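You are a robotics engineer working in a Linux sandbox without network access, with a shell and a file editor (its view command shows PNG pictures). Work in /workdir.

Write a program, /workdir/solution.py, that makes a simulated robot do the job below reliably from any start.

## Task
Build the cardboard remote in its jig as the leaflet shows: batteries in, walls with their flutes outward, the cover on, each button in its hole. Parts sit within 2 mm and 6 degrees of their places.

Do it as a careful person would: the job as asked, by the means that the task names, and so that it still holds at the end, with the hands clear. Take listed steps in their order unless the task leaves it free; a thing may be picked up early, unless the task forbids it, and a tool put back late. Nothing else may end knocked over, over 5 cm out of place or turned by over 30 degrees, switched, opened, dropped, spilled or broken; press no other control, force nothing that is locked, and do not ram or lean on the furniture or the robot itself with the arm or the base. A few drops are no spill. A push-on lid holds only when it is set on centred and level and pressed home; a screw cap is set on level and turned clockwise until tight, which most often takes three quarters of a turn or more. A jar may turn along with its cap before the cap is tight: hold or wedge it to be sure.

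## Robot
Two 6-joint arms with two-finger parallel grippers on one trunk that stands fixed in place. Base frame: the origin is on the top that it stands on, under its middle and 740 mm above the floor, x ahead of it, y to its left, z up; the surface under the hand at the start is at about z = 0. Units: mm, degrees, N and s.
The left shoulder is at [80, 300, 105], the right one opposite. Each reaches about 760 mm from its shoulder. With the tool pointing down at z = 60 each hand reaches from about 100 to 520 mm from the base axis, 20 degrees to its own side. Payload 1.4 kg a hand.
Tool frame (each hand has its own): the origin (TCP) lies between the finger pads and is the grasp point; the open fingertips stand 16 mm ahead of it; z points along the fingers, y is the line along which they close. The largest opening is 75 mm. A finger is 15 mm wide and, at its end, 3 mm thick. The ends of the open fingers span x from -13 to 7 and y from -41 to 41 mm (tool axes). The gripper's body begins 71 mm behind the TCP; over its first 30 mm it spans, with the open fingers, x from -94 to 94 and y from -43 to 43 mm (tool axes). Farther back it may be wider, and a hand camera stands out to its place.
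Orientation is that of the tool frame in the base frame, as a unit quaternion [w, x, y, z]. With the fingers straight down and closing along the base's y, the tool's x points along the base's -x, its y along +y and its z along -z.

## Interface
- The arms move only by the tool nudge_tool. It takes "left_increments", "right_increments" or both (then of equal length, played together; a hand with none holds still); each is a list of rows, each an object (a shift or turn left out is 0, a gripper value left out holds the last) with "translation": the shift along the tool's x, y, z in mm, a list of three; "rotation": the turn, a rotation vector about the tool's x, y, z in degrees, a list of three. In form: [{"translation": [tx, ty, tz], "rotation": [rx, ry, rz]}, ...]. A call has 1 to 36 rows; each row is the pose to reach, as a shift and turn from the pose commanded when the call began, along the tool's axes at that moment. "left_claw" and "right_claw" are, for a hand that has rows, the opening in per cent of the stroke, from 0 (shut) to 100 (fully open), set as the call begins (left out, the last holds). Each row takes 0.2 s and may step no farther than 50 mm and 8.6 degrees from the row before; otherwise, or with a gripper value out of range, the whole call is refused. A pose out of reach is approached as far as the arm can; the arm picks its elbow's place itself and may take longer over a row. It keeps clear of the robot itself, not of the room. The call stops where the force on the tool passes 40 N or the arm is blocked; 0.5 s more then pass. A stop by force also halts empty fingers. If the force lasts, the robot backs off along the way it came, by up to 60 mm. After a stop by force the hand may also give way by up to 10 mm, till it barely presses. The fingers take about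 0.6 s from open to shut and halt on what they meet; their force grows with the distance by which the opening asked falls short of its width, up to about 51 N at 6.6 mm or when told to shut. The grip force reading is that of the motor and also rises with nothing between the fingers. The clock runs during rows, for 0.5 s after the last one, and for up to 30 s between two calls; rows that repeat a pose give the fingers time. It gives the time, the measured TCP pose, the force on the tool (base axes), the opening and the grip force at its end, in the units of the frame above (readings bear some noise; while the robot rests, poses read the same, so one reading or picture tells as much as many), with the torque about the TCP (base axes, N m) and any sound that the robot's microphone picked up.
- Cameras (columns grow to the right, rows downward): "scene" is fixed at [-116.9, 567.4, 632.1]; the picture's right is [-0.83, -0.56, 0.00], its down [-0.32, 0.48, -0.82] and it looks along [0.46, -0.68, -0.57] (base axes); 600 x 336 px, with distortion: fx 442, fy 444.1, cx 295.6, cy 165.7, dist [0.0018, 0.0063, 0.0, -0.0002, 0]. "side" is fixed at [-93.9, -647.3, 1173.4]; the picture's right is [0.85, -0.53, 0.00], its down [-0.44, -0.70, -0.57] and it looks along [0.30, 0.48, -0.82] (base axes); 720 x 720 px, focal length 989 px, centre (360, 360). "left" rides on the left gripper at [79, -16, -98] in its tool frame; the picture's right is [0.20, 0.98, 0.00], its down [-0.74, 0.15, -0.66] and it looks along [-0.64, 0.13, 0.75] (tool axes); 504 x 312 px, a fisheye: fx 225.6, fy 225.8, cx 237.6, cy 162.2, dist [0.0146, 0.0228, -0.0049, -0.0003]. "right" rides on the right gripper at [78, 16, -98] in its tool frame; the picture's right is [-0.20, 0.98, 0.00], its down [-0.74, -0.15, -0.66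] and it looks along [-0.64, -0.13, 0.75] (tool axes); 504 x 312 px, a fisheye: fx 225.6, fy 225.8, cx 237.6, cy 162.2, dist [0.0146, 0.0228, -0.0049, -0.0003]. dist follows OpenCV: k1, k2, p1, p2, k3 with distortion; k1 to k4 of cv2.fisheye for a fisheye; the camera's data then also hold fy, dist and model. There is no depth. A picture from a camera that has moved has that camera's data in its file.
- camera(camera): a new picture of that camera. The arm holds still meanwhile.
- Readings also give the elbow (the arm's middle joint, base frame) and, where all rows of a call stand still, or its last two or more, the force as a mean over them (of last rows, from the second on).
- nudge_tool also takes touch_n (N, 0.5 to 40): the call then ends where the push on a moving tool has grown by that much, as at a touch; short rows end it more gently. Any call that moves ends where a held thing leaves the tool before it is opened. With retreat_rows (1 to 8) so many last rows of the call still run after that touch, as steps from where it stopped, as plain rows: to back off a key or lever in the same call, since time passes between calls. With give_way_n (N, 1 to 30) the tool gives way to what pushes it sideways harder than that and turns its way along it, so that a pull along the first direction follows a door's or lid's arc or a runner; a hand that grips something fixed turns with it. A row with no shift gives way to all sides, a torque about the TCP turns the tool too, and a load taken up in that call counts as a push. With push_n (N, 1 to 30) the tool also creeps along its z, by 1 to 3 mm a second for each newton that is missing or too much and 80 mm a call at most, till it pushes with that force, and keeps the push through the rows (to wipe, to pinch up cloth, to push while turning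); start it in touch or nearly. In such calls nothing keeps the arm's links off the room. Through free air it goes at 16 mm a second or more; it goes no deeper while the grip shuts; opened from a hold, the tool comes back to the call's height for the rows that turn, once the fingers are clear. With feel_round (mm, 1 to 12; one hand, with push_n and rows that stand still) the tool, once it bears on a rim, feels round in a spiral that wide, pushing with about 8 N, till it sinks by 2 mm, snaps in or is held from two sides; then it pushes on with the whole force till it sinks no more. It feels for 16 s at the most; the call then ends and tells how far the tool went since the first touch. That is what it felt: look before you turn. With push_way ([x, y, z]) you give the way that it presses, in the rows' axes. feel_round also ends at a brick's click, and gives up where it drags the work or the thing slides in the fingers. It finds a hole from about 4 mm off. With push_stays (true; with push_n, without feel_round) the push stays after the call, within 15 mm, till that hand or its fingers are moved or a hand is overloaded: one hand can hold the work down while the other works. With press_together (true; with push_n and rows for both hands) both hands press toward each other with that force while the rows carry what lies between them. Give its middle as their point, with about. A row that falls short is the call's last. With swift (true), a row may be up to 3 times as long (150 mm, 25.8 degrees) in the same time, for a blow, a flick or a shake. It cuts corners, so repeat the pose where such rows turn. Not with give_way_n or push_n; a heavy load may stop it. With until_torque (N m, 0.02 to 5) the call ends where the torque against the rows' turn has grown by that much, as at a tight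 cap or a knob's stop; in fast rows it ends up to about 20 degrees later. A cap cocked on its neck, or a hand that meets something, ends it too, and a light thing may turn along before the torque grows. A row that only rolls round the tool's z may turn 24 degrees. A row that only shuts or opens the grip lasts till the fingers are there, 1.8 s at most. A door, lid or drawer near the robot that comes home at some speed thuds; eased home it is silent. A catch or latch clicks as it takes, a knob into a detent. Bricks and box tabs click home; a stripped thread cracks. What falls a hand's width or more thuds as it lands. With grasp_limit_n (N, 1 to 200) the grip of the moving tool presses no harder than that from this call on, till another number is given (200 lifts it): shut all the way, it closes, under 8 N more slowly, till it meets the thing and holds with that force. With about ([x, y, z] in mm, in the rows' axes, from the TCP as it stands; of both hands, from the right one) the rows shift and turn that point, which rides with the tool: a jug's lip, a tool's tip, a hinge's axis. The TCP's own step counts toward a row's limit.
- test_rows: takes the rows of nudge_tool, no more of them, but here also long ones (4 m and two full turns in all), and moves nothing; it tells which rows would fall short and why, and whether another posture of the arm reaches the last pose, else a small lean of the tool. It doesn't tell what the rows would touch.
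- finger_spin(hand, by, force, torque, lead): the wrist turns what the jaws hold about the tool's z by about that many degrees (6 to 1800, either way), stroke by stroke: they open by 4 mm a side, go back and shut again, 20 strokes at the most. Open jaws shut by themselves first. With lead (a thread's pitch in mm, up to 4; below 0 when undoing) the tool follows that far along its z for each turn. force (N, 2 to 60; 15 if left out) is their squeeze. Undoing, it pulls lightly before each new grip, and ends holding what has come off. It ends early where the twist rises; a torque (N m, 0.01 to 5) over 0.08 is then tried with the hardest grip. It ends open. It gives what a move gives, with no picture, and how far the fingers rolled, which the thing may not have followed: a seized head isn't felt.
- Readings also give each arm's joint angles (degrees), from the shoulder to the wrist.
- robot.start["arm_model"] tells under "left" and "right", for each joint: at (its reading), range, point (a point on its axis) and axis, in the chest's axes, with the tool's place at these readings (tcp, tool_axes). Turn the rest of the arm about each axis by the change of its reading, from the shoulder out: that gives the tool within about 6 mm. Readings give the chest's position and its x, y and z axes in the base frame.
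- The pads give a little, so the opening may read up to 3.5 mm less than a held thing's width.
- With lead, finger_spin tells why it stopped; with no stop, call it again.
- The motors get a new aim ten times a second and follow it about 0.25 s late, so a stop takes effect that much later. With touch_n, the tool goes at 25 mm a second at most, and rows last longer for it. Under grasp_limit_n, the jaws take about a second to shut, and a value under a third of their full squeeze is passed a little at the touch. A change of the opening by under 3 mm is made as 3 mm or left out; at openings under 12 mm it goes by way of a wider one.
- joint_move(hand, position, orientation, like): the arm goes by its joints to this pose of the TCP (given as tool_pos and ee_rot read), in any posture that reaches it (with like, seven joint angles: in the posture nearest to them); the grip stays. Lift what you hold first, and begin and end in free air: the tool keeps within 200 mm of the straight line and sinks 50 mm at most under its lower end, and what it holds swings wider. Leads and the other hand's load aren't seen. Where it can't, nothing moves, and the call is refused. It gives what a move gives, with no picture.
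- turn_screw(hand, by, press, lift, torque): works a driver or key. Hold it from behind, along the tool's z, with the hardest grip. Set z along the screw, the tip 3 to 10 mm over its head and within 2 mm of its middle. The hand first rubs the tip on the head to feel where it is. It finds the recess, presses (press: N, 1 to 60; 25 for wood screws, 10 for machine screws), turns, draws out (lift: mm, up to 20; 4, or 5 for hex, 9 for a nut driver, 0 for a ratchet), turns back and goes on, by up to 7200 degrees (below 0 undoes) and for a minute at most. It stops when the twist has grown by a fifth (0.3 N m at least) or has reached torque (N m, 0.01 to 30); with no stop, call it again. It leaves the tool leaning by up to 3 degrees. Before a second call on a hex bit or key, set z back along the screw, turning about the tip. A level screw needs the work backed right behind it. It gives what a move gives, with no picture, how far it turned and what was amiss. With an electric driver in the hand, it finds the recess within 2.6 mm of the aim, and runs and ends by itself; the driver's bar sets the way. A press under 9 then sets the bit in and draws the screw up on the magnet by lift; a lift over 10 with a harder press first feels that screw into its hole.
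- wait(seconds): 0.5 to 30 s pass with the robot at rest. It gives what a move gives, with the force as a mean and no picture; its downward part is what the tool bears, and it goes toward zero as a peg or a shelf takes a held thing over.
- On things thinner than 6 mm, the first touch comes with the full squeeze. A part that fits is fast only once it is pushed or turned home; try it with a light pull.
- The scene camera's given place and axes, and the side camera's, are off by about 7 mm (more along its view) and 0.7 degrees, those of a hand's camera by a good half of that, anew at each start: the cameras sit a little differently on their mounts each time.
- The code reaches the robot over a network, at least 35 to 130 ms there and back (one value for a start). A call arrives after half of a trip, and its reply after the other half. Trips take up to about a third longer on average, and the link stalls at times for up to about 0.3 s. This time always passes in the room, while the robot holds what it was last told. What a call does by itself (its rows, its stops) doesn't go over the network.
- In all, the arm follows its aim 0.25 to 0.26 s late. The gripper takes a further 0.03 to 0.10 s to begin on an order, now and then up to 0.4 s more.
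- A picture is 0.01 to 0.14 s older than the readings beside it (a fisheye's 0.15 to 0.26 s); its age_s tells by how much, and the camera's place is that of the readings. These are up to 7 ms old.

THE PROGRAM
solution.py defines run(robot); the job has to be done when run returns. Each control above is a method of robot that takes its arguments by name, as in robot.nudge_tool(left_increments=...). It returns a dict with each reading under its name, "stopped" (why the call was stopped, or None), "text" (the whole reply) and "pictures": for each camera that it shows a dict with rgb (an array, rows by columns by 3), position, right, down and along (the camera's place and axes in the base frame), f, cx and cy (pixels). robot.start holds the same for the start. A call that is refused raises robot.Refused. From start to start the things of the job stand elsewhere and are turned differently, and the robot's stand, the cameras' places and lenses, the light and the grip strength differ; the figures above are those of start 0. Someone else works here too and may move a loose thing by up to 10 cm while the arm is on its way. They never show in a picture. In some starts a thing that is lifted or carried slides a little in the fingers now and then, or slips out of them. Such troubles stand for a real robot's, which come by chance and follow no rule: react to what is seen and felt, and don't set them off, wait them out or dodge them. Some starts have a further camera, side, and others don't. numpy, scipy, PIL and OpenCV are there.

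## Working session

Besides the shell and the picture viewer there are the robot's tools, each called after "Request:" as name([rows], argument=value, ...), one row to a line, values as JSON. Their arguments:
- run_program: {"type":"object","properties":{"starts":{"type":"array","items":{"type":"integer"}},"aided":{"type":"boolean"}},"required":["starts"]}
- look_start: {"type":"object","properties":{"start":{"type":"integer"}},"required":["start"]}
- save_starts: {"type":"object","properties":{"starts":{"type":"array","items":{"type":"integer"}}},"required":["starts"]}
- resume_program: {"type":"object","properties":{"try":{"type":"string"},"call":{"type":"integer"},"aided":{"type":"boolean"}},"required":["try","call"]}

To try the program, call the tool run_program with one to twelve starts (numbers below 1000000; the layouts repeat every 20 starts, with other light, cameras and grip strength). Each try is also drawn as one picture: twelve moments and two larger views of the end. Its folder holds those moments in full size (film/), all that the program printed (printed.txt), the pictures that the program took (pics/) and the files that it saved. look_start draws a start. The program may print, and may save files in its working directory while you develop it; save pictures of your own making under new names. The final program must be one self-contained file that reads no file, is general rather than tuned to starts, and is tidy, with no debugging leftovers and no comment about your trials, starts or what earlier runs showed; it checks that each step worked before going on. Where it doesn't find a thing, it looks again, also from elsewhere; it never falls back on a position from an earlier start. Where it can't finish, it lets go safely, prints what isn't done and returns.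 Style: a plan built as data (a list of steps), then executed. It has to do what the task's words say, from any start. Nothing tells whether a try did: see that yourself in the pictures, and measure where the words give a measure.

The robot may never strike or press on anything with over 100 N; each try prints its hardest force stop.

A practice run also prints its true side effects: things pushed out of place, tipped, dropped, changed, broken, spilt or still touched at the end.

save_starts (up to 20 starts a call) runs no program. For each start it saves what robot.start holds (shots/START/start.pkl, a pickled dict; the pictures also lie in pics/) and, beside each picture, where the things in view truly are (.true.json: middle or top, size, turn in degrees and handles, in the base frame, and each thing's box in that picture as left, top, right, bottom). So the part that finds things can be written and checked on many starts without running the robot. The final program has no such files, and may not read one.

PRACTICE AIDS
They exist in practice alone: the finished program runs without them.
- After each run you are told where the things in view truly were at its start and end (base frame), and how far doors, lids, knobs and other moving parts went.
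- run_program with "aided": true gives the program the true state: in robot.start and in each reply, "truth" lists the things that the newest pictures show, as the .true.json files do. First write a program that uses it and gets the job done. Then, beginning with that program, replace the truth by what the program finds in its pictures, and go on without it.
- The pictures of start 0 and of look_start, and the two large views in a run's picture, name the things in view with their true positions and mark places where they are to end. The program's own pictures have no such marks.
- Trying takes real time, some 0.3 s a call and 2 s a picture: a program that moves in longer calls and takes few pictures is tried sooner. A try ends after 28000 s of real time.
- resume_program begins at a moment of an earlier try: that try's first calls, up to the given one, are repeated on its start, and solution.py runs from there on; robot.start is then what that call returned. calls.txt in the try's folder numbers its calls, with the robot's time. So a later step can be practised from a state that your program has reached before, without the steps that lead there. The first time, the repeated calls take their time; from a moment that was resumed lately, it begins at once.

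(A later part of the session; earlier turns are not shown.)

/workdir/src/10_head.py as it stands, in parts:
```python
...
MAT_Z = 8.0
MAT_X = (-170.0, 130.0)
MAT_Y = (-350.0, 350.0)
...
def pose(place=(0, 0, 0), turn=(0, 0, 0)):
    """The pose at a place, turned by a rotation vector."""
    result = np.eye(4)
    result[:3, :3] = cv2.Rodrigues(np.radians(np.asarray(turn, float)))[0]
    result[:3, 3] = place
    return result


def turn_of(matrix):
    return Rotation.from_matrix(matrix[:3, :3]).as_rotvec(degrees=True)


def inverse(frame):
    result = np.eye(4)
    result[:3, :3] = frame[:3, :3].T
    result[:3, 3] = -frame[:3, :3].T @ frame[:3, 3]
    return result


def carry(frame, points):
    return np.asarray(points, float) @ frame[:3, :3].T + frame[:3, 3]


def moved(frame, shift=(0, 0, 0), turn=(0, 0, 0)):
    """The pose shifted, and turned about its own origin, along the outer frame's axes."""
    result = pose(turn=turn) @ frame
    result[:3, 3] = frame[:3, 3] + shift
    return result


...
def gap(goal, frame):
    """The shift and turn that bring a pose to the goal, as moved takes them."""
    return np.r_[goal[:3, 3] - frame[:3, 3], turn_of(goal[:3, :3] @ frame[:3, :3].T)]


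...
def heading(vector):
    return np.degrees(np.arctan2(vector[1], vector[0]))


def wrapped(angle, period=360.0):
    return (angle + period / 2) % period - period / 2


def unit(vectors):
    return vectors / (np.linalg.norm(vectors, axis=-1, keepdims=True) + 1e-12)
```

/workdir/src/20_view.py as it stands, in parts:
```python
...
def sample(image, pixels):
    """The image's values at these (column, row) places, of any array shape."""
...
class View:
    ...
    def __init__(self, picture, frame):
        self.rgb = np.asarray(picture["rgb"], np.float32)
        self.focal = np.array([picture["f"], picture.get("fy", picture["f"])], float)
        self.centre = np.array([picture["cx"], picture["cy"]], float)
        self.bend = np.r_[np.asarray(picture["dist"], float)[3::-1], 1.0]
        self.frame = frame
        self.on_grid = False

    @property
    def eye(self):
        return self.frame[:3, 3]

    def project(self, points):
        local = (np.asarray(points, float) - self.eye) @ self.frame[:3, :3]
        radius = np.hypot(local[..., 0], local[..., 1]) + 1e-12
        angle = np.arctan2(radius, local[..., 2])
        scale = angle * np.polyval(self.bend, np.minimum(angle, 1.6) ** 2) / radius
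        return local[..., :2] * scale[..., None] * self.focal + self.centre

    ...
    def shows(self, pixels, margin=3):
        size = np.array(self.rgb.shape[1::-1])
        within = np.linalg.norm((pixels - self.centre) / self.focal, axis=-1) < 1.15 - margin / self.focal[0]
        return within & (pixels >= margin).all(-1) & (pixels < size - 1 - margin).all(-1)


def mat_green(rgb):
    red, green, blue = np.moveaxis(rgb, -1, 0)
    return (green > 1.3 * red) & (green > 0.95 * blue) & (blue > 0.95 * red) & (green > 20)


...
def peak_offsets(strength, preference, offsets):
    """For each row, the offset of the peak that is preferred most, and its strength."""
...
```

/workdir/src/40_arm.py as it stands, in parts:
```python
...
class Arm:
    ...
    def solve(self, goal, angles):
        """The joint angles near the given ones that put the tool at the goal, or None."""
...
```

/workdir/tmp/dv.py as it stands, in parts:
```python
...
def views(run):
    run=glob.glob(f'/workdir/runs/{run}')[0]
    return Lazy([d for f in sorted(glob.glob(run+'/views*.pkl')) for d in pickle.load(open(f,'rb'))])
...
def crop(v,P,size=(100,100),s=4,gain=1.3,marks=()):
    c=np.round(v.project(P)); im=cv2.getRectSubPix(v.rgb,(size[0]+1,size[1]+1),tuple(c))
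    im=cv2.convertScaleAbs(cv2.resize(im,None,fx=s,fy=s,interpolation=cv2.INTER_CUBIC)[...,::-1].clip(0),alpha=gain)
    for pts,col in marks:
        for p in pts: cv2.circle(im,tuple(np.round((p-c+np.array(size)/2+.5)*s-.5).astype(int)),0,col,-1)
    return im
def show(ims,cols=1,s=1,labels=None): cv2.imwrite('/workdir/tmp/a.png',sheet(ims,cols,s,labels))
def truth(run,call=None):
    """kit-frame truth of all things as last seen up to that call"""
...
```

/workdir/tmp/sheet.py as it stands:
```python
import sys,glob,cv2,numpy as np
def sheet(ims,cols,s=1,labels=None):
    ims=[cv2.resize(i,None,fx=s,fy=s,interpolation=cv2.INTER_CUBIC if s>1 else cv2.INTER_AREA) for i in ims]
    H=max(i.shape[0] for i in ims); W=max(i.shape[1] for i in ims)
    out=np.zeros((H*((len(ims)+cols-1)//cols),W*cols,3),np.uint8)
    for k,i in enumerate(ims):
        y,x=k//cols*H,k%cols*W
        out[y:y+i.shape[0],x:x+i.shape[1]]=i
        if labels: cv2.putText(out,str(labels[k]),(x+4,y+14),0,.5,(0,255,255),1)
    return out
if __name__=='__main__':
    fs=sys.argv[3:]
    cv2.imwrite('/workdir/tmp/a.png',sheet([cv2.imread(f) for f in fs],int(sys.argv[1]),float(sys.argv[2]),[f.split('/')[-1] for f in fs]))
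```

View /workdir/tmp/a.png

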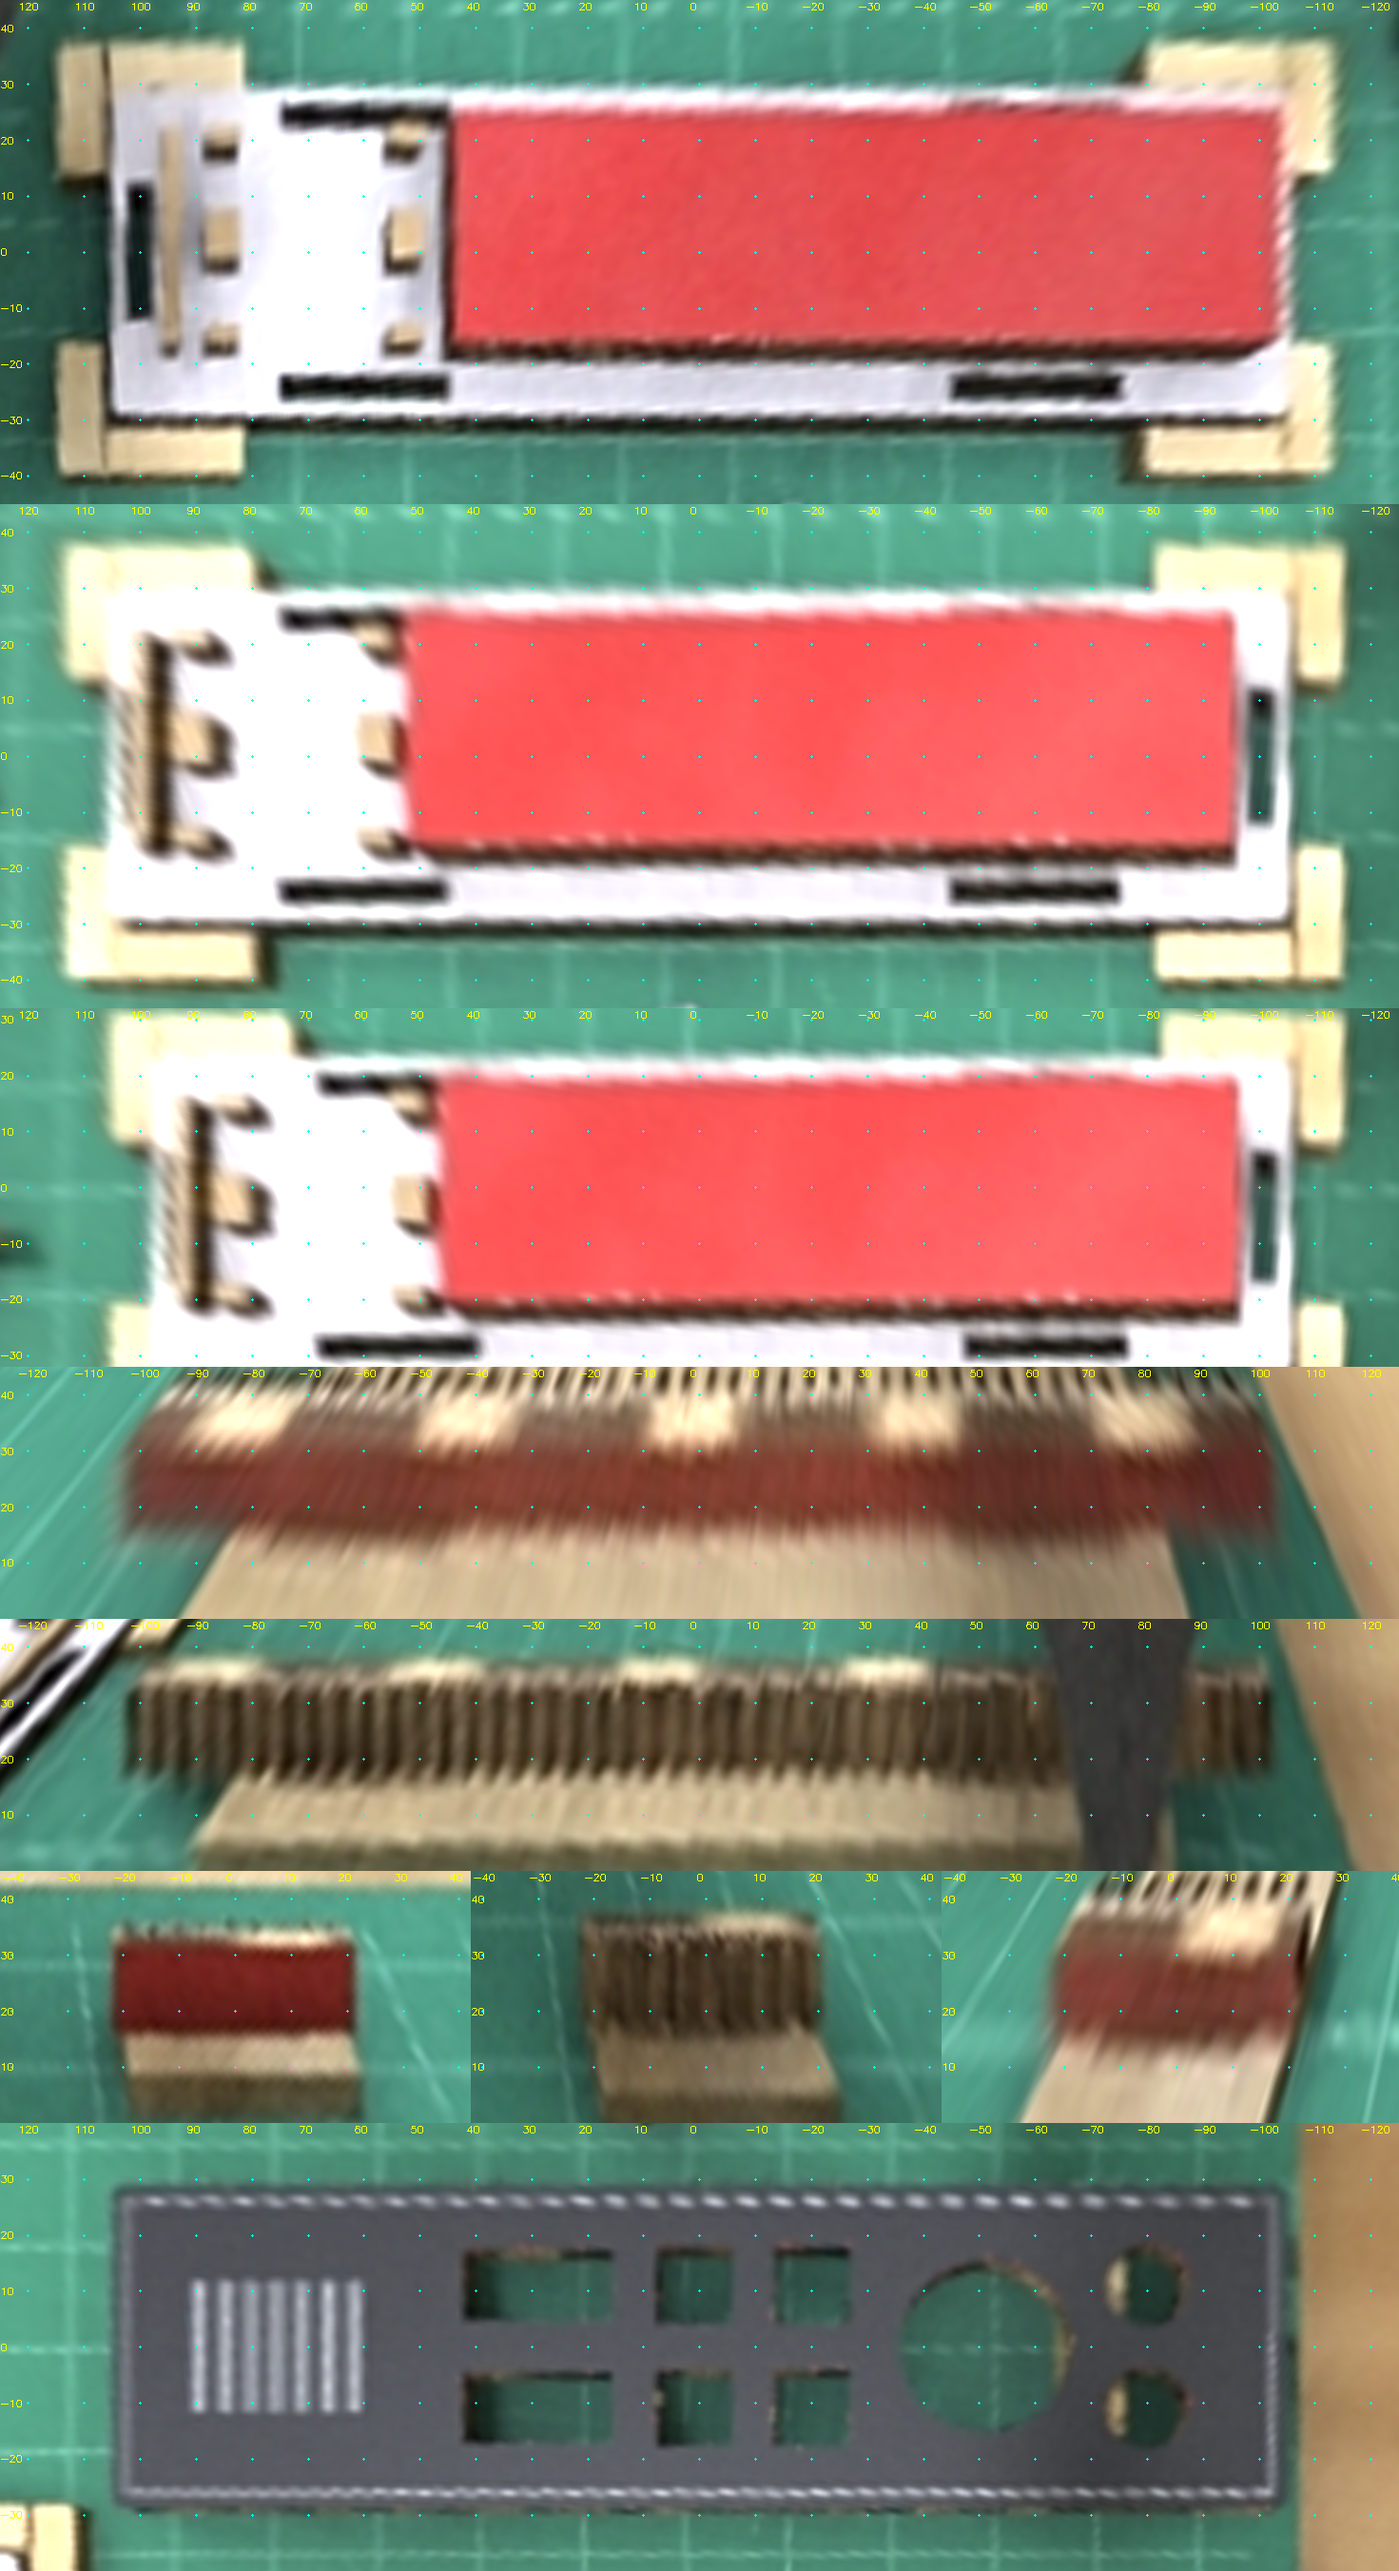

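```bash
cd /workdir && cat > src/30_shapes.py <<'E'
# ---------------------------------------------------------------- what the parts look like

# Each colour as log(red / green) and log(blue / green), under light in which the mat has the first one.
HUES = {"mat": (-0.61, -0.24), "card": (0.19, -0.39), "red": (0.85, -0.1), "orange": (0.58, -0.9),
        "yellow": (0.1, -1.05), "green": (-0.85, -0.62), "blue": (-0.58, 0.5), "grey": (0.0, 0.03)}
PAINTS = list(HUES) + ["bright", "dim", "hole"]


def paint_maps(view):
    """For each paint, how much each pixel looks like it."""
    if view.paints is None:
        soft = cv2.GaussianBlur(view.rgb, (0, 0), 0.7)
        green = mat_green(soft)
        light = np.log(soft + 4)
        cast = np.median(light[green], 0) if green.sum() > 2000 else np.array([HUES["mat"][0], 0, HUES["mat"][1]])
        hue = (light - cast)[..., ::2] - (light - cast)[..., 1:2] + HUES["mat"]
        hue = np.clip(hue, (-1.1, -1.2), (1.0, 0.7)).astype(np.float32)
        likeness = np.stack([np.exp(-((hue - np.float32(centre)) ** 2).sum(2) / 0.08) for centre in HUES.values()])
        maps = dict(zip(HUES, likeness / (likeness.sum(0) + 1e-4)))
        around = np.log(cv2.medianBlur(soft.astype(np.uint8), 31) + np.float32(4))
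        maps["card"] *= 1 - cv2.GaussianBlur(np.exp(-((light - around) ** 2).sum(2) / 0.06), (0, 0), 1.0)
        level = np.log(view.rgb.mean(2) + 15)
        maps.update(bright=2.5 * level, dim=-2.5 * level, hole=-0.7 * maps["grey"] - 0.7 * level)
        view.paints = np.stack([maps[paint] for paint in PAINTS])
    return view.paints


def paint_at(view, pixels, paints):
    maps = paint_maps(view)
    rows = np.clip(pixels[..., 1], 0, maps.shape[1] - 1) + paints * maps.shape[1]
    return sample(maps.reshape(-1, maps.shape[2]), np.stack([pixels[..., 0], rows], -1))


def oblong(length, width, centre=(0, 0)):
    return np.array([(1, 1), (-1, 1), (-1, -1), (1, -1)]) * (length / 2, width / 2) + centre


def disc(diameter, centre=(0, 0), corners=16):
    angles = np.arange(corners) * 2 * np.pi / corners
    return 0.505 * diameter * np.c_[np.cos(angles), np.sin(angles)] + centre


def pointers(inner, outer, width, count):
    corners = np.array([(outer, 0, 0), (inner, width / 2, 0), (inner, -width / 2, 0)])
    return [carry(pose(turn=(0, 0, 360 * k / count)), corners)[:, :2] for k in range(count)]


def level_faces(outlines, height, paint):
    return [(np.c_[outline, np.full(len(outline), height)], paint) for outline in outlines]


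def prism(outline, levels, paints, top=None):
    """The faces of an upright prism that is painted in layers."""
    faces = level_faces([outline[::-1]], levels[0], "card")
    for low, high, paint in zip(levels[:-1], levels[1:], paints):
        for start, end in zip(outline, np.roll(outline, -1, 0)):
            faces.append((np.array([(*start, low), (*end, low), (*end, high), (*start, high)]), paint))
    return faces + level_faces([outline], levels[-1], top or paints[-1])


class Shape:
    """A kind of part: its painted faces about its middle, its main colour, and the turn after which it looks the same."""

    def __init__(self, kind, faces, colour, period=360):
        self.kind, self.colour, self.period = kind, PAINTS.index(colour), period
        corners = np.concatenate([face for face, _ in faces])
        self.half = np.abs(corners).max(0)
        step = 2.0 + self.half.max() / 40
        rings = [np.concatenate([np.linspace(start, end, int(np.linalg.norm(end - start) / step) + 1, endpoint=False)
                                 for start, end in zip(face, np.roll(face, -1, 0))]) for face, _ in faces]
        counts = [len(ring) for ring in rings]
        self.rings = np.split(np.arange(sum(counts)), np.cumsum(counts)[:-1])
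        self.points = np.concatenate(rings)
        self.next = np.concatenate([np.roll(ring, -1) for ring in self.rings])
        self.paints = np.repeat([PAINTS.index(paint) for _, paint in faces], counts)
        self.normals = np.repeat([unit(np.cross(face[1] - face[0], face[2] - face[1])) for face, _ in faces], counts, 0)

    def depth(self, frame):
        """How far the part reaches below its middle."""
        down = np.abs(frame[2, :3]) * self.half
        if self.kind in ("round", "arrow"):
            return np.hypot(down[0], down[1]) + down[2]
        return down[0] + np.hypot(down[1], down[2]) if self.kind == "battery" else down.sum()


def button(kind, outline, colour, period, marks=()):
    faces = prism(outline, (-10, 1.2, 10), ("card", colour))
    for outlines, paint in marks:
        faces += level_faces(outlines, 10, paint)
    return Shape(kind, faces, colour, period)


def wall(length):
    """A wall without its tabs; its flutes face -y."""
    faces = prism(oblong(length, 4.0), (-8, 8), ("card",))
    faces[1] = (faces[1][0], "red")
    return Shape("wall", faces, "red")


HOLES = {"arrow": [(0, -51)], "round": [(-11, -80.2), (11, -80.2)], "bar": [(-11, 29), (11, 29)],
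         "square": [(-11, 1), (11, 1), (-11, -20), (11, -20)]}
TABS = 6.0

BASE = Shape("base", level_faces([oblong(58, 210)], 0, "grey")
             + level_faces([oblong(4.8, 30, (x, y)) for x in (-24.3, 24.3) for y in (-60, 60)]
                           + [oblong(24, 4.8, (0, y)) for y in (-100.3, 100.3)], 0, "hole")
             + prism(oblong(41, 142.5, (0, -25.2)), (0, 6.7), ("card",), "red"), "red")
COVER = Shape("cover", prism(oblong(58, 210.2), (-2.2, 2.2), ("card",), "grey")
              + level_faces([disc(30.8, at, 32) for at in HOLES["arrow"]] + [disc(14.8, at) for at in HOLES["round"]]
                            + [oblong(13.8, 13.8, at) for at in HOLES["square"]]
                            + [oblong(12.8, 26.8, at) for at in HOLES["bar"]], 2.2, "hole")
              + level_faces([oblong(23.5, 30, (0, 75.7))], 2.2, "bright"), "grey")
BATTERY = Shape("battery", [(carry(pose(turn=(0, 90, 0)), face), paint)
                            for face, paint in prism(disc(10.4), (-22, 12, 22), ("blue", "grey"))], "blue")
LONG_WALL, SHORT_WALL = wall(204.6), wall(43.0)
ARROW = button("arrow", disc(30, corners=24), "grey", 90,
               [(pointers(8.3, 13.4, 6, 4) + [disc(11)], "bright"), ([disc(7.8)], "dim")])
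BAR = button("bar", oblong(26, 12), "grey", 180, [(pointers(4.7, 10.4, 6.4, 2), "bright")])
WHITE_ROUND = button("round", disc(14), "grey", 15, [([disc(7.4)], "dim"), ([disc(3.8)], "bright")])
RED_ROUND = button("round", disc(14), "red", 15, [([disc(7.4)], "bright"), ([disc(3.8)], "dim")])
SQUARES = {colour: button("square", oblong(13, 13), colour, 90) for colour in ("blue", "yellow", "green", "orange")}


# ---------------------------------------------------------------- fitting a shape to pictures

def hidden_by(boxes, points, eye):
    """Which points lie behind or in one of these (pose, half size) boxes."""
    hidden = np.zeros(len(points), bool)
    for frame, half in boxes:
        starts = carry(inverse(frame), points)
        ways = carry(inverse(frame), eye) - starts + 1e-9
        near, far = np.sort([(-half - starts) / ways, (half - starts) / ways], 0)
        hidden |= np.maximum(near.max(1), 0) + 1e-3 < far.min(1)
    return hidden


class Outline:
    """The borders between a shape's paints as a view should show them."""

    def __init__(self, view, shape, frame, boxes=()):
        self.view = view
        corners = carry(frame, shape.points)
        pixels = view.project(corners)
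        facing = ((view.eye - corners) * (shape.normals @ frame[:3, :3].T)).sum(1) > 0
        origin = pixels.min(0) - 4
        drawing = np.zeros((2 * (pixels.max(0) + 4 - origin)).astype(int)[::-1], np.uint8)
        fine = np.round(32 * (pixels - origin)).astype(np.int32)
        for ring in shape.rings:
            if facing[ring[0]]:
                cv2.fillPoly(drawing, [fine[ring]], int(shape.paints[ring[0]]), shift=4)
        along = pixels[shape.next] - pixels
        points, pixels = (corners + corners[shape.next]) / 2, pixels + along / 2
        inward = unit(along)[:, ::-1] * (1, -1)
        inner, outer = (drawing[tuple(np.round(2 * (pixels + step * inward - origin)).astype(int).T[::-1])]
                        for step in (1.5, -1.5))
        border = facing & (inner == shape.paints) & (outer != shape.paints)
        kept = border & view.shows(pixels) & ~hidden_by(boxes, points, view.eye)
        kept &= sample(view.clear, pixels) > 0.99
        lengths = np.linalg.norm(along, axis=1)
        self.share = lengths[kept].sum() / (lengths[border].sum() + 1e-9)
        self.points, self.pixels, self.inward = points[kept], pixels[kept], inward[kept]
        self.paints, self.lengths = shape.paints[kept], lengths[kept]

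    def flow(self):
        """How each pixel moves per mm along x, y and z."""
        return 10 * (self.view.project(self.points + 0.1 * np.eye(3)[:, None]) - self.view.project(self.points))

    def contrast(self, pixels):
        """How much more of its paint there is inside each border than outside, were it at these pixels."""
        inner, outer = (paint_at(self.view, pixels + step * self.inward, self.paints) for step in (1.5, -1.5))
        return np.clip(inner - outer, -1, 1)

    def offsets(self, reach):
        """How far inward the picture's nearest fitting edge lies, and how well it fits."""
        steps = np.arange(-reach - 1.5, reach + 1.6, 0.5)
        tracks = self.pixels + steps[:, None, None] * self.inward
        colours = sample(self.view.rgb, tracks)
        strength = ndimage.gaussian_filter1d(np.linalg.norm(colours[2:] - colours[:-2], axis=2), 1.0, axis=0)
        fitness = np.maximum(self.contrast(tracks[1:-1]), 0) + 0.1
        liking = fitness * np.sqrt(strength) * np.exp(-0.7 * (steps[1:-1, None] / reach) ** 2)
        offsets, strength = peak_offsets(strength.T, liking.T, steps[1:-1])
        fitness = np.maximum(self.contrast(self.pixels + offsets[:, None] * self.inward), 0) + 0.1
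        return offsets, fitness * np.minimum(strength / 10, 1)


def outlines(views, shape, frame, boxes):
    found = [Outline(view, shape, frame, boxes) for view in views]
    return [outline for outline in found if len(outline.points) > 2]


def match(views, shape, frame, boxes=(), shifts=((0, 0, 0),)):
    """How well the views show the shape at this pose, about 0 to 0.8, for each of these small shifts."""
    total, length = np.zeros(len(shifts)), 20.0
    for outline in outlines(views, shape, frame, boxes):
        total += outline.contrast(outline.pixels + np.tensordot(shifts, outline.flow(), 1)) @ outline.lengths
        length += outline.lengths.sum()
    return total / length


def fit(views, shape, guess, spread, boxes=(), reaches=(4, 4, 3, 2, 2, 1.5)):
    """The pose near the guess that the views show, and its match. The spread says how far off the guess may be."""
    frame = guess
    prior = np.diag(np.array(spread, float) ** -2) if np.ndim(spread) == 1 else np.linalg.inv(spread @ spread.T)
    for reach in reaches:
        normal, pull = prior.copy(), prior @ gap(guess, frame)
        for outline in outlines(views, shape, frame, boxes):
            offsets, fitness = outline.offsets(reach)
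            by_shift = (outline.flow() * outline.inward).sum(2).T
            slope = np.c_[by_shift, np.radians(np.cross(outline.points - frame[:3, 3], by_shift))]
            weighted = slope.T * outline.lengths * fitness / (1 + (1.5 * offsets / reach) ** 2) ** 2
            normal, pull = normal + weighted @ slope, pull + weighted @ offsets
        step = np.linalg.solve(normal, pull)
        frame = moved(frame, step[:3], step[3:])
    return frame, match(views, shape, frame, boxes)[0]


E
python - <<'E'
import re
s=open('/workdir/src/20_view.py').read()
s=s.replace("""        self.on_grid = False

    @property""","""        self.on_grid = False
        self.clear = self.paints = None

    @property""")
open('/workdir/src/20_view.py','w').write(s)
E
cd tmp && cat >> dv.py <<'E'
PCOL=dict(mat=(60,90,20),card=(90,150,200),red=(0,0,255),orange=(0,140,255),yellow=(0,255,255),green=(0,255,0),blue=(255,60,0),grey=(230,230,230),bright=(255,0,255),dim=(255,0,255),hole=(255,255,0))
def classim(v): return np.tensordot(paint_maps(v)[:8],np.array([PCOL[p] for p in PAINTS[:8]]),(0,0)).astype(np.uint8)
def over(v,shape,F,size=(70,70),s=4,boxes=(),gain=1.4,at=None):
    o=Outline(v,shape,F,boxes)
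    return crop(v,F[:3,3] if at is None else at,size,s,gain,[(o.pixels[o.paints==k],(0,255,255) if k!=4 else (255,0,0)) for k in set(o.paints)])
E
cat > t24.py <<'E'
from dv import *
ims=[]
for r,I in (('010_start14',(0,4,7)),('010_start8',(0,5,9)),('010_start10',(0,5,6)),('009_start9',(94,122,149))):
    C=views(r); ims+=[classim(C[i]) for i in I]
show(ims,3,1.1)
E
python t24.py
```

```text
(no output)
```

View /workdir/tmp/a.png

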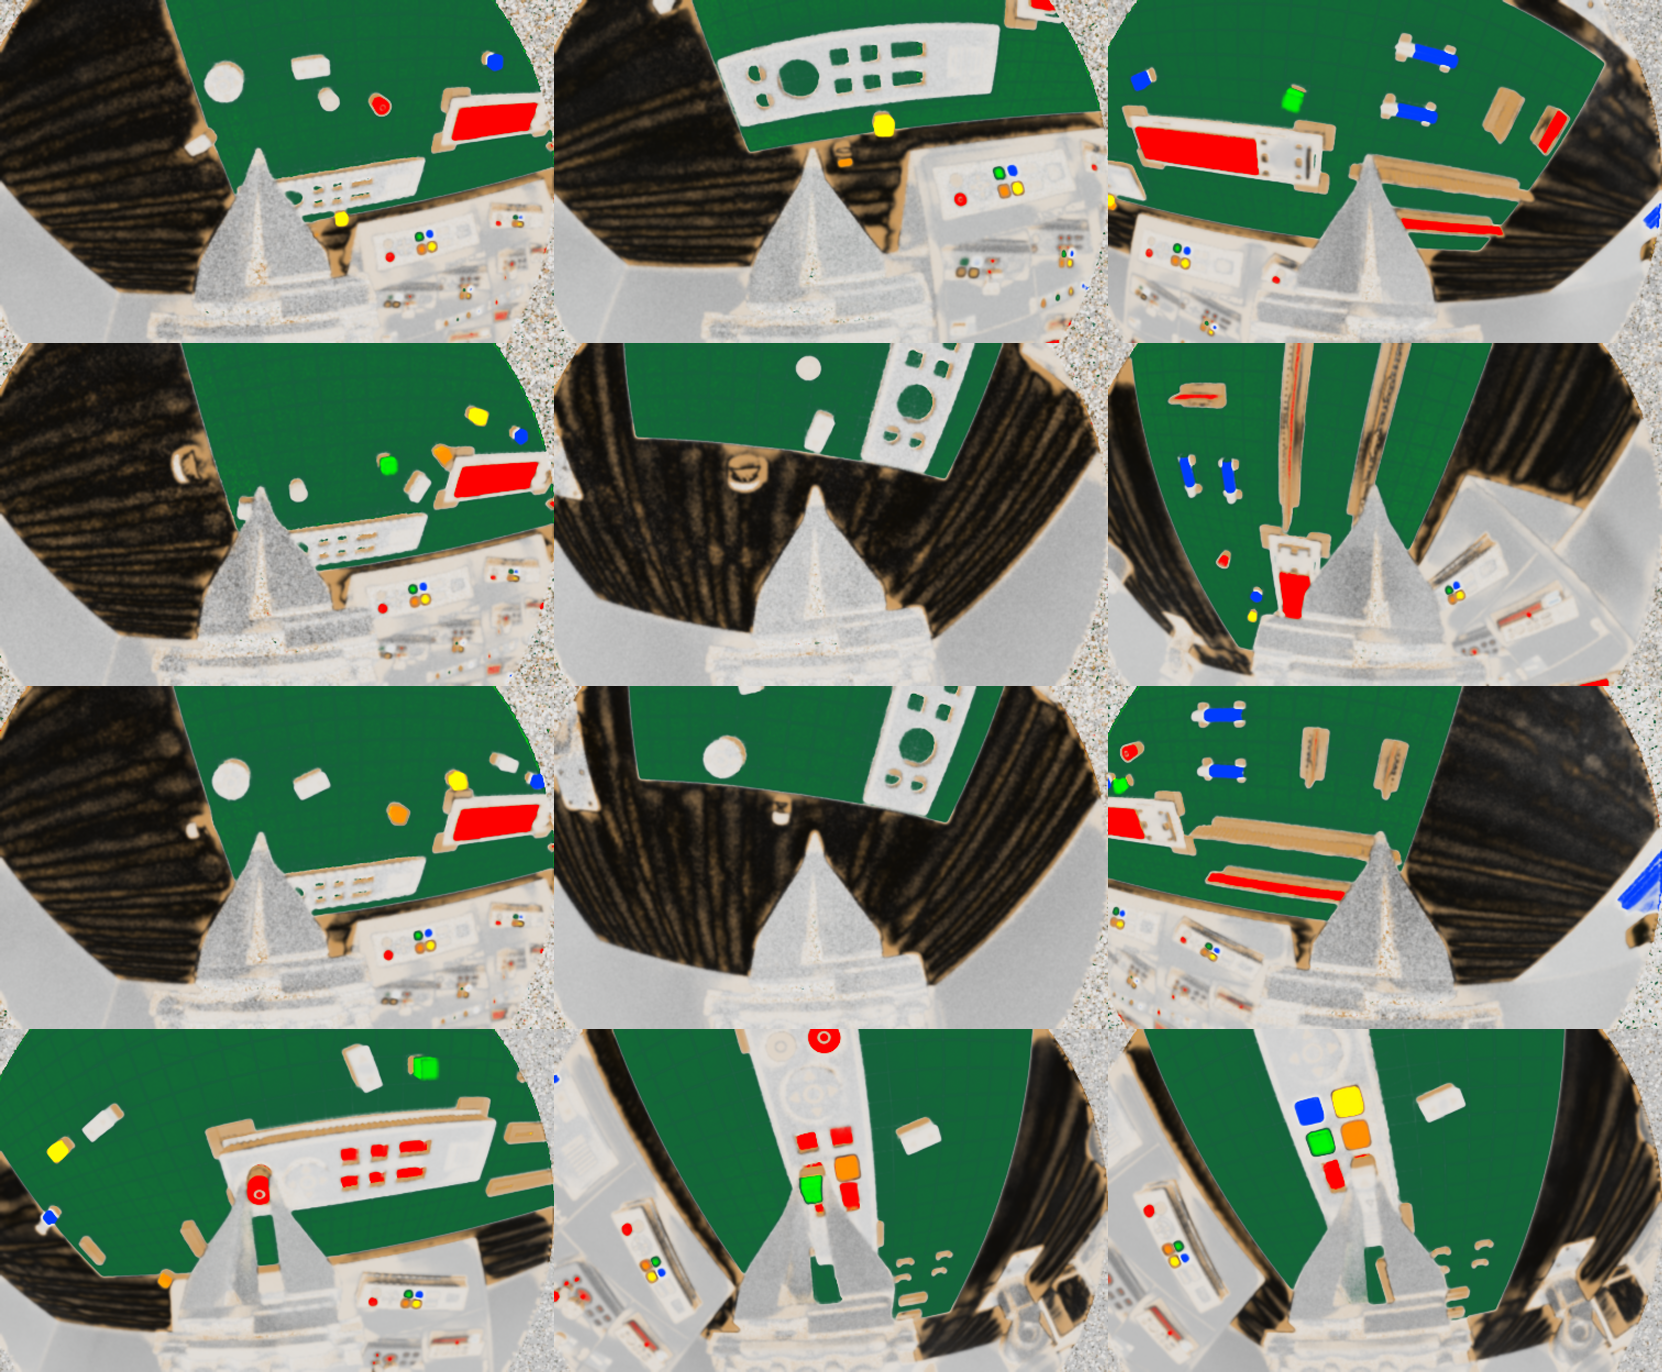

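```bash
cd /workdir && cat > src/32_bench.py <<'E'
# ---------------------------------------------------------------- finding the parts

CELL = 2.0
CELLS = np.stack(np.meshgrid(np.arange(-270, 241, CELL), np.arange(-480, 481, CELL), indexing="ij"), -1)
LEAFLET_X, LEAFLET_Y, LEAFLET_SLOPE = 149.0, 240.0, np.tan(np.radians(30))
SURE = 0.3


class Thing:
    """A part, and its pose while that is known."""

    def __init__(self, name, shape):
        self.name, self.shape = name, shape
        self.frame = None
        self.seated = False


def tilt_of(frame):
    return np.degrees(np.arccos(np.clip(frame[2, 2], -1, 1)))


def beyond_mat(points):
    """How far outside the mat's edge these points are, along x and y; 0 on the mat."""
    return points[..., :2] - np.clip(points[..., :2], (MAT_X[0], MAT_Y[0]), (MAT_X[1], MAT_Y[1]))


def best_views(views, place, count):
    """The nearest views that have the place in sight."""
    pixels = [view.project(place[None]) for view in views]
    seeing = [view for view, pixel in zip(views, pixels) if view.shows(pixel, 6)[0] and sample(view.clear, pixel)[0] > 0.5]
    return sorted(seeing, key=lambda view: np.linalg.norm(view.eye - place))[:count]


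def attitudes(shape):
    """The ways in which a shape can rest on a level top."""
    step = 15 if shape.half.max() < 40 else 3
    rests = [((0, 0, 0), shape.period)]
    if shape.kind in HOLES:
        rests += [((90, 0, 0), 360), ((180, 0, 0), shape.period)] + [((0, 90, 0), 360)] * (shape is BAR)
    if shape.kind == "wall":
        rests += [((90, 0, 0), 180)]
    return [pose(turn=(0, 0, yaw)) @ pose(turn=tip) for tip, period in rests for yaw in range(0, period, step)]


def blob_filter(points):
    """A filter that answers to a patch like these points, seen from above, with nothing like it around."""
    radius = int(np.abs(points[:, :2]).max() / CELL) + 5
    patch = np.zeros((2 * radius + 1,) * 2, np.uint8)
    cv2.fillConvexPoly(patch, cv2.convexHull(np.round(points[:, 1::-1] / CELL + radius).astype(np.int32)), 1)
    rim = cv2.dilate(patch, np.ones((9, 9), np.uint8)) - cv2.dilate(patch, np.ones((5, 5), np.uint8))
    return (patch / patch.sum() - rim / rim.sum()).astype(np.float32)


class Bench:
    """What is known about the things on the table."""

    def __init__(self, things):
        self.things = things

    def known(self, without=None):
        return [thing for thing in self.things.values() if thing.frame is not None and thing is not without]

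    def boxes(self, place, reach, without=None):
        """The things near a place, as (pose, half size)."""
        return [(thing.frame, thing.shape.half) for thing in self.known(without) if thing.shape is not BASE
                and (np.abs(carry(inverse(thing.frame), place)) < thing.shape.half + reach).all()]

    def floor(self, points, without=None):
        """The height of what a thing would rest on at these points."""
        height = np.where(beyond_mat(points).any(-1), 0.0, MAT_Z)
        for thing in self.known(without):
            if thing.shape in (BASE, COVER):
                local = (points[..., :2] - thing.frame[:2, 3]) @ thing.frame[:2, :2]
                top = thing.frame[2, 3] + thing.shape.half[2]
                height = np.where((np.abs(local) < thing.shape.half[:2]).all(-1), np.maximum(height, top), height)
        return height

    def colour_maps(self, views):
        """Maps of the colours at the heights of standing and of lying parts."""
        floor, maps = self.floor(CELLS), {}
        for height in (16.0, 7.0):
            points = np.dstack([CELLS, floor + height])
            total, weight = np.zeros((len(HUES),) + floor.shape, np.float32), np.full(floor.shape, 0.02, np.float32)
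            for view in views:
                nearness = 200 ** 2 / ((points - view.eye) ** 2).sum(2)
                seen = nearness > 0.3
                pixels = view.project(points[seen])
                share = nearness[seen] ** 2 * view.shows(pixels) * sample(view.clear, pixels)
                total[:, seen] += share * np.stack([sample(colour, pixels) for colour in paint_maps(view)[:len(HUES)]])
                weight[seen] += share
            maps[height] = total / weight
        return maps

    def guesses(self, thing, maps):
        """For each of the likeliest places of a thing, the poses that it might have there."""
        shape = thing.shape
        free = np.ones(CELLS.shape[:2], np.uint8)
        free[(CELLS[..., 0] > LEAFLET_X + 14) & (np.abs(CELLS[..., 1]) < LEAFLET_Y)] = 0
        for other in self.known(thing):
            if other.shape.colour == shape.colour or (other.shape is BASE and PAINTS[shape.colour] == "grey"):
                cells = np.round((carry(other.frame, other.shape.points)[:, :2] - CELLS[0, 0]) / CELL)
                cv2.fillConvexPoly(free, cv2.convexHull(cells[:, ::-1].astype(np.int32)), 0)
        free = cv2.erode(free, np.ones((3, 3), np.uint8))
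        turns, answers = attitudes(shape), []
        for turn in turns:
            standing = turn[2, 2] > 0.9 and shape is not BATTERY
            kernel = blob_filter(carry(turn, shape.points[shape.paints == shape.colour]))
            answers.append(cv2.filter2D(maps[16.0 if standing else 7.0][shape.colour] * free, -1, kernel))
        answers = np.stack(answers)
        best = answers.max(0)
        for _ in range(5):
            peak = np.unravel_index(best.argmax(), best.shape)
            distance = np.linalg.norm(CELLS - CELLS[peak], axis=2)
            nearby = answers[:, distance < 9]
            poses = []
            for index in np.argsort(-nearby.max(1))[:8 if shape.half.max() > 40 else 70]:
                if nearby[index].max() > max(0.6 * best[peak], 0.04):
                    poses += self.resting(thing, turns[index], CELLS[distance < 9][nearby[index].argmax()])
            best[distance < 10 + 0.7 * shape.half.max()] = 0
            if poses:
                yield poses

    def resting(self, thing, turn, place):
        """The poses in which a thing may rest at a place: on the top there, in its stand, or over the mat's edge."""
        depth, upright = thing.shape.depth(turn), turn[2, 2] > 0.9
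        stand = {"wall": 8.0, "cover": 12.0, "battery": 2.0}.get(thing.shape.kind, 0.0) * upright
        poses = [moved(turn, (*place, self.floor(place, thing) + depth + stand))]
        outward = beyond_mat(place * 1.02)
        if upright and thing.shape.kind in HOLES and 0 < np.linalg.norm(outward) < 25:
            tip = 28 * np.cross((0, 0, 1), (*unit(outward), 0))
            poses.append(moved(turn, (*(place - 3 * unit(outward)), 15.5), tip))
        return poses

    def settle(self, thing, views, poses):
        """The pose near one of these that fits the views best, and its match."""
        shape, place = thing.shape, poses[0][:3, 3]
        boxes = self.boxes(place, shape.half.max() + 15, thing)
        shifts = 1.3 * np.array(list(itertools.product(range(-3, 4), range(-3, 4), [0])))
        scores = np.array([match(views, shape, frame, boxes, shifts) for frame in poses])
        results = []
        for index in np.argsort(-scores.max(1))[:4]:
            guess = moved(poses[index], shifts[scores[index].argmax()])
            results.append(fit(views, shape, guess, self.freedom(thing, guess), boxes))
        return max(results, key=lambda result: result[1])

    def freedom(self, thing, frame):
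        """How far a resting thing's pose may be from a guess."""
        if thing.shape.kind not in HOLES:
            return 5, 5, 1, 0.3, 0.3, 10
        return (5, 5, 0.05, 0.1, 0.1, 20) if tilt_of(frame) < 10 else (5, 5, 0.3, 4, 4, 20)

    def search(self, things, views):
        """Looks for these things all over the views."""
        for thing in things:
            thing.frame = None
        maps = self.colour_maps(views)
        for thing in things:
            found, best = None, SURE
            for poses in self.guesses(thing, maps):
                near = best_views(views, poses[0][:3, 3], 3 if thing.shape.kind in HOLES else 6)
                frame, score = self.settle(thing, near, poses)
                TRACE.append((thing.name, frame[:3, 3].round(), round(tilt_of(frame)), round(score, 2)))
                if score > best:
                    found, best = frame, score
            thing.frame = found


TRACE = []
E
cd tmp && cat > t25.py <<'E'
from dv import *
import time
def mk():
    L=[('base',BASE),('cover',COVER),('long wall',LONG_WALL),('long wall 2',LONG_WALL),('short wall',SHORT_WALL),('short wall 2',SHORT_WALL),('battery',BATTERY),('battery 2',BATTERY),('arrow',ARROW),('bar',BAR),('bar 2',BAR),('round w',WHITE_ROUND),('round r',RED_ROUND)]+[('square '+c,s) for c,s in SQUARES.items()]
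    return Bench({n:Thing(n,s) for n,s in L})
def survey(run):
    C=views(run); V=[C[i] for i in range(12)]
    if run=='009_start0':
        for v in V[:6]: v.frame=moved(v.frame,(20,0,0))
    return V
if __name__=='__main__':
  for run in sys.argv[1:]:
    V=survey(run); T=truth(run,36); B=mk(); t0=time.time(); TRACE.clear(); B.search(list(B.things.values()),V); print(run,round(time.time()-t0,1))
    for n,th in B.things.items():
        sc=sorted([float(t[3]) for t in TRACE if t[0]==n])[::-1]
        if th.frame is None: print('  ',n,'NONE',sc); continue
        c=[t for t in T if n.split()[0] in t['name']]; F=th.frame
        if not c: print('  ',n,F[:3,3],turn_of(F),sc); continue
        t=min(c,key=lambda t:np.linalg.norm(t['p']-F[:3,3]))
        print('  ',n,F[:3,3]-t['p'],'yaw',round(wrapped(heading(F[:3,0])-t['yaw'],min(90,th.shape.period)),1),'tilt',round(tilt_of(F)),t['tilt'],sc)
E
python t25.py 010_start14 010_start8
```

```text
010_start14 22.8
   base [  0.03 -50.04  14.08] [  -1.01    0.04 -179.94] [0.36, 0.28, 0.2, 0.12, 0.08]
   cover [-0.18 -0.15  2.31] yaw -0.1 tilt 0 0 [0.62, 0.22, 0.2, 0.13, 0.12]
   long wall [-0.22 -0.11  2.95] yaw 0.1 tilt 0 0 [0.49, 0.44, 0.41, 0.22, 0.16]
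   long wall 2 [-0.2  -0.12  2.9 ] yaw 0.0 tilt 0 0 [0.53, 0.37, 0.28, 0.1, 0.02]
   short wall [-0.   -0.51  3.24] yaw 0.1 tilt 0 0 [0.38, 0.32, 0.31, 0.3, 0.08]
   short wall 2 [-0.07  0.27  2.59] yaw -0.1 tilt 0 0 [0.32, 0.31, 0.3, 0.11, 0.08]
   battery [0.08 0.96 0.14] yaw -44.8 tilt 0 90 [0.71, 0.7, 0.61, 0.16, 0.16]
   battery 2 [0.11 0.94 0.46] yaw -44.5 tilt 0 90 [0.7, 0.59, 0.16, 0.16, 0.11]
   arrow [-0.03  0.01 -0.  ] yaw 0.0 tilt 0 0 [0.62, 0.22, 0.18, 0.12, 0.12]
   bar [0.09 0.04 0.01] yaw -0.1 tilt 0 0 [0.6, 0.51, 0.2, 0.12, 0.09]
   bar 2 [0.2  0.35 0.24] yaw 1.2 tilt 28 27 [0.51, 0.21, 0.12, 0.12, 0.09]
   round w [ 0.06 -0.07 -0.  ] yaw 3.1 tilt 0 0 [0.5, 0.19, 0.19, 0.15, 0.15]
   round r [ 0.05 -0.   -0.  ] yaw 2.0 tilt 0 0 [0.81, 0.26, 0.19, 0.19, 0.11]
   square blue [ 0.01  0.04 -0.01] yaw 2.1 tilt 0 0 [0.61, 0.6, 0.6, 0.1, 0.04]
   square yellow [-0.3  -0.02  0.  ] yaw 2.2 tilt 0 0 [0.6, 0.6, 0.27, 0.22, 0.17]
   square green [-0.09 -0.03 -0.  ] yaw -1.0 tilt 0 0 [0.56, 0.56, 0.07, 0.04, 0.04]
   square orange [-0.89 -0.43 -0.5 ] yaw 2.3 tilt 84 90 [0.4, 0.26, 0.26]
010_start8 21.8
   base [ -0.04 -50.04  14.08] [  1.24   0.14 179.97] [0.34, 0.26, 0.18, 0.1, 0.07]
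   cover [-0.08 -0.35  2.14] yaw 0.2 tilt 1 0 [0.54, 0.2, 0.18, 0.03, 0.03]
   long wall [-0.39  0.05  3.09] yaw 0.1 tilt 0 0 [0.53, 0.46, 0.44, 0.24, 0.17]
   long wall 2 [-0.4   0.04  3.09] yaw 0.1 tilt 0 0 [0.54, 0.37, 0.03, 0.03, 0.02]
   short wall [144.69 -90.96   2.84] yaw -0.5 tilt 0 0 [0.61, 0.32, 0.32, 0.11, 0.09]
   short wall 2 [144.71 -87.6    2.84] yaw -0.7 tilt 0 0 [0.59, 0.32, 0.32, 0.11, 0.09]
   battery [0.13 1.03 0.27] yaw -43.6 tilt 0 90 [0.71, 0.71, 0.55, 0.52, 0.15]
   battery 2 [0.06 1.01 0.48] yaw -43.6 tilt 0 90 [0.71, 0.55, 0.28, 0.15, 0.15]
   arrow NONE [0.16, 0.11, 0.09, 0.08, 0.06]
   bar [ 0.29 -0.08  0.  ] yaw -1.2 tilt 0 0 [0.46, 0.2, 0.18, 0.14, 0.11]
   bar 2 NONE [0.2, 0.18, 0.14, 0.12, 0.11]
   round w [0.11 0.02 0.01] yaw -2.2 tilt 0 0 [0.47, 0.21, 0.16, 0.15, 0.11]
   round r [ 0.05  0.03 -0.01] yaw -2.9 tilt 0 0 [0.72, 0.72, 0.29, 0.21, 0.19]
   square blue [-0.05  0.27 -0.  ] yaw -4.8 tilt 0 0 [0.55, 0.55, 0.55, 0.09, 0.08]
   square yellow [0.06 0.06 0.  ] yaw 1.5 tilt 0 0 [0.56, 0.55, 0.55, 0.26, 0.26]
   square green [ 0.15 -0.21  0.01] yaw 2.6 tilt 0 0 [0.48, 0.48, 0.48, 0.07, 0.03]
   square orange [0.18 0.38 0.  ] yaw -2.2 tilt 0 0 [0.59, 0.33, 0.25]
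```

```bash
cd /workdir/tmp && cat > t26.py <<'E'
from t25 import *
run='010_start8'; V=survey(run); T=truth(run,36); B=mk(); B.things['base'].frame=pose((0,0,14.5)); TRACE.clear()
B.search([B.things[n] for n in('cover','arrow','bar','bar 2')],V)
for t in TRACE: print(t)
ims=[]
for t in T:
    if t['name'] in('arrow button','bar button'):
        print(t['name'],t['p'],t['yaw'],t['tilt'])
        for v in (best_views(V,t['p'],3)*3)[:3]:
            ims.append(crop(v,t['p'],(60,60),4)); c=np.round(v.project(t['p'])); ims.append(cv2.resize(cv2.getRectSubPix(classim(v),(61,61),tuple(c)),None,fx=4,fy=4))
show(ims,6)
E
python t26.py
```

```text
('cover', array([  65., -235.,   22.]), 1, np.float64(0.54))
('cover', array([  63., -153.,   24.]), 1, np.float64(0.18))
('cover', array([  64., -314.,   23.]), 0, np.float64(0.2))
('cover', array([145., -15.,  13.]), 0, np.float64(0.03))
('cover', array([ 145., -109.,   13.]), 0, np.float64(0.03))
('arrow', array([   5., -326.,   18.]), 0, np.float64(0.16))
('arrow', array([   2., -147.,   18.]), 0, np.float64(0.23))
('arrow', array([164., 197.,  15.]), 97, np.float64(0.11))
('arrow', array([ 164., -196.,   15.]), 99, np.float64(0.09))
('arrow', array([145., 135.,  15.]), 92, np.float64(0.06))
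('bar', array([  -2., -153.,   18.]), 0, np.float64(0.59))
('bar', array([   0., -324.,   18.]), 0, np.float64(0.46))
('bar', array([ -14., -278.,   18.]), 0, np.float64(0.18))
('bar', array([146., 197.,   6.]), 92, np.float64(0.2))
('bar', array([-60., 159.,  21.]), 88, np.float64(0.12))
('bar 2', array([   0., -324.,   18.]), 0, np.float64(0.46))
('bar 2', array([ -14., -278.,   18.]), 0, np.float64(0.18))
('bar 2', array([146., 197.,   6.]), 92, np.float64(0.2))
('bar 2', array([-60., 159.,  21.]), 88, np.float64(0.12))
('bar 2', array([ 154., -197.,   10.]), 0, np.float64(0.14))
arrow button [ -56. -372.   15.] -179.0 90
bar button [   0. -324.   18.] 77.0 0
bar button [  -2. -153.   18.] -23.0 0
arrow button [ -97. -428.   15.] 168.0 90
```

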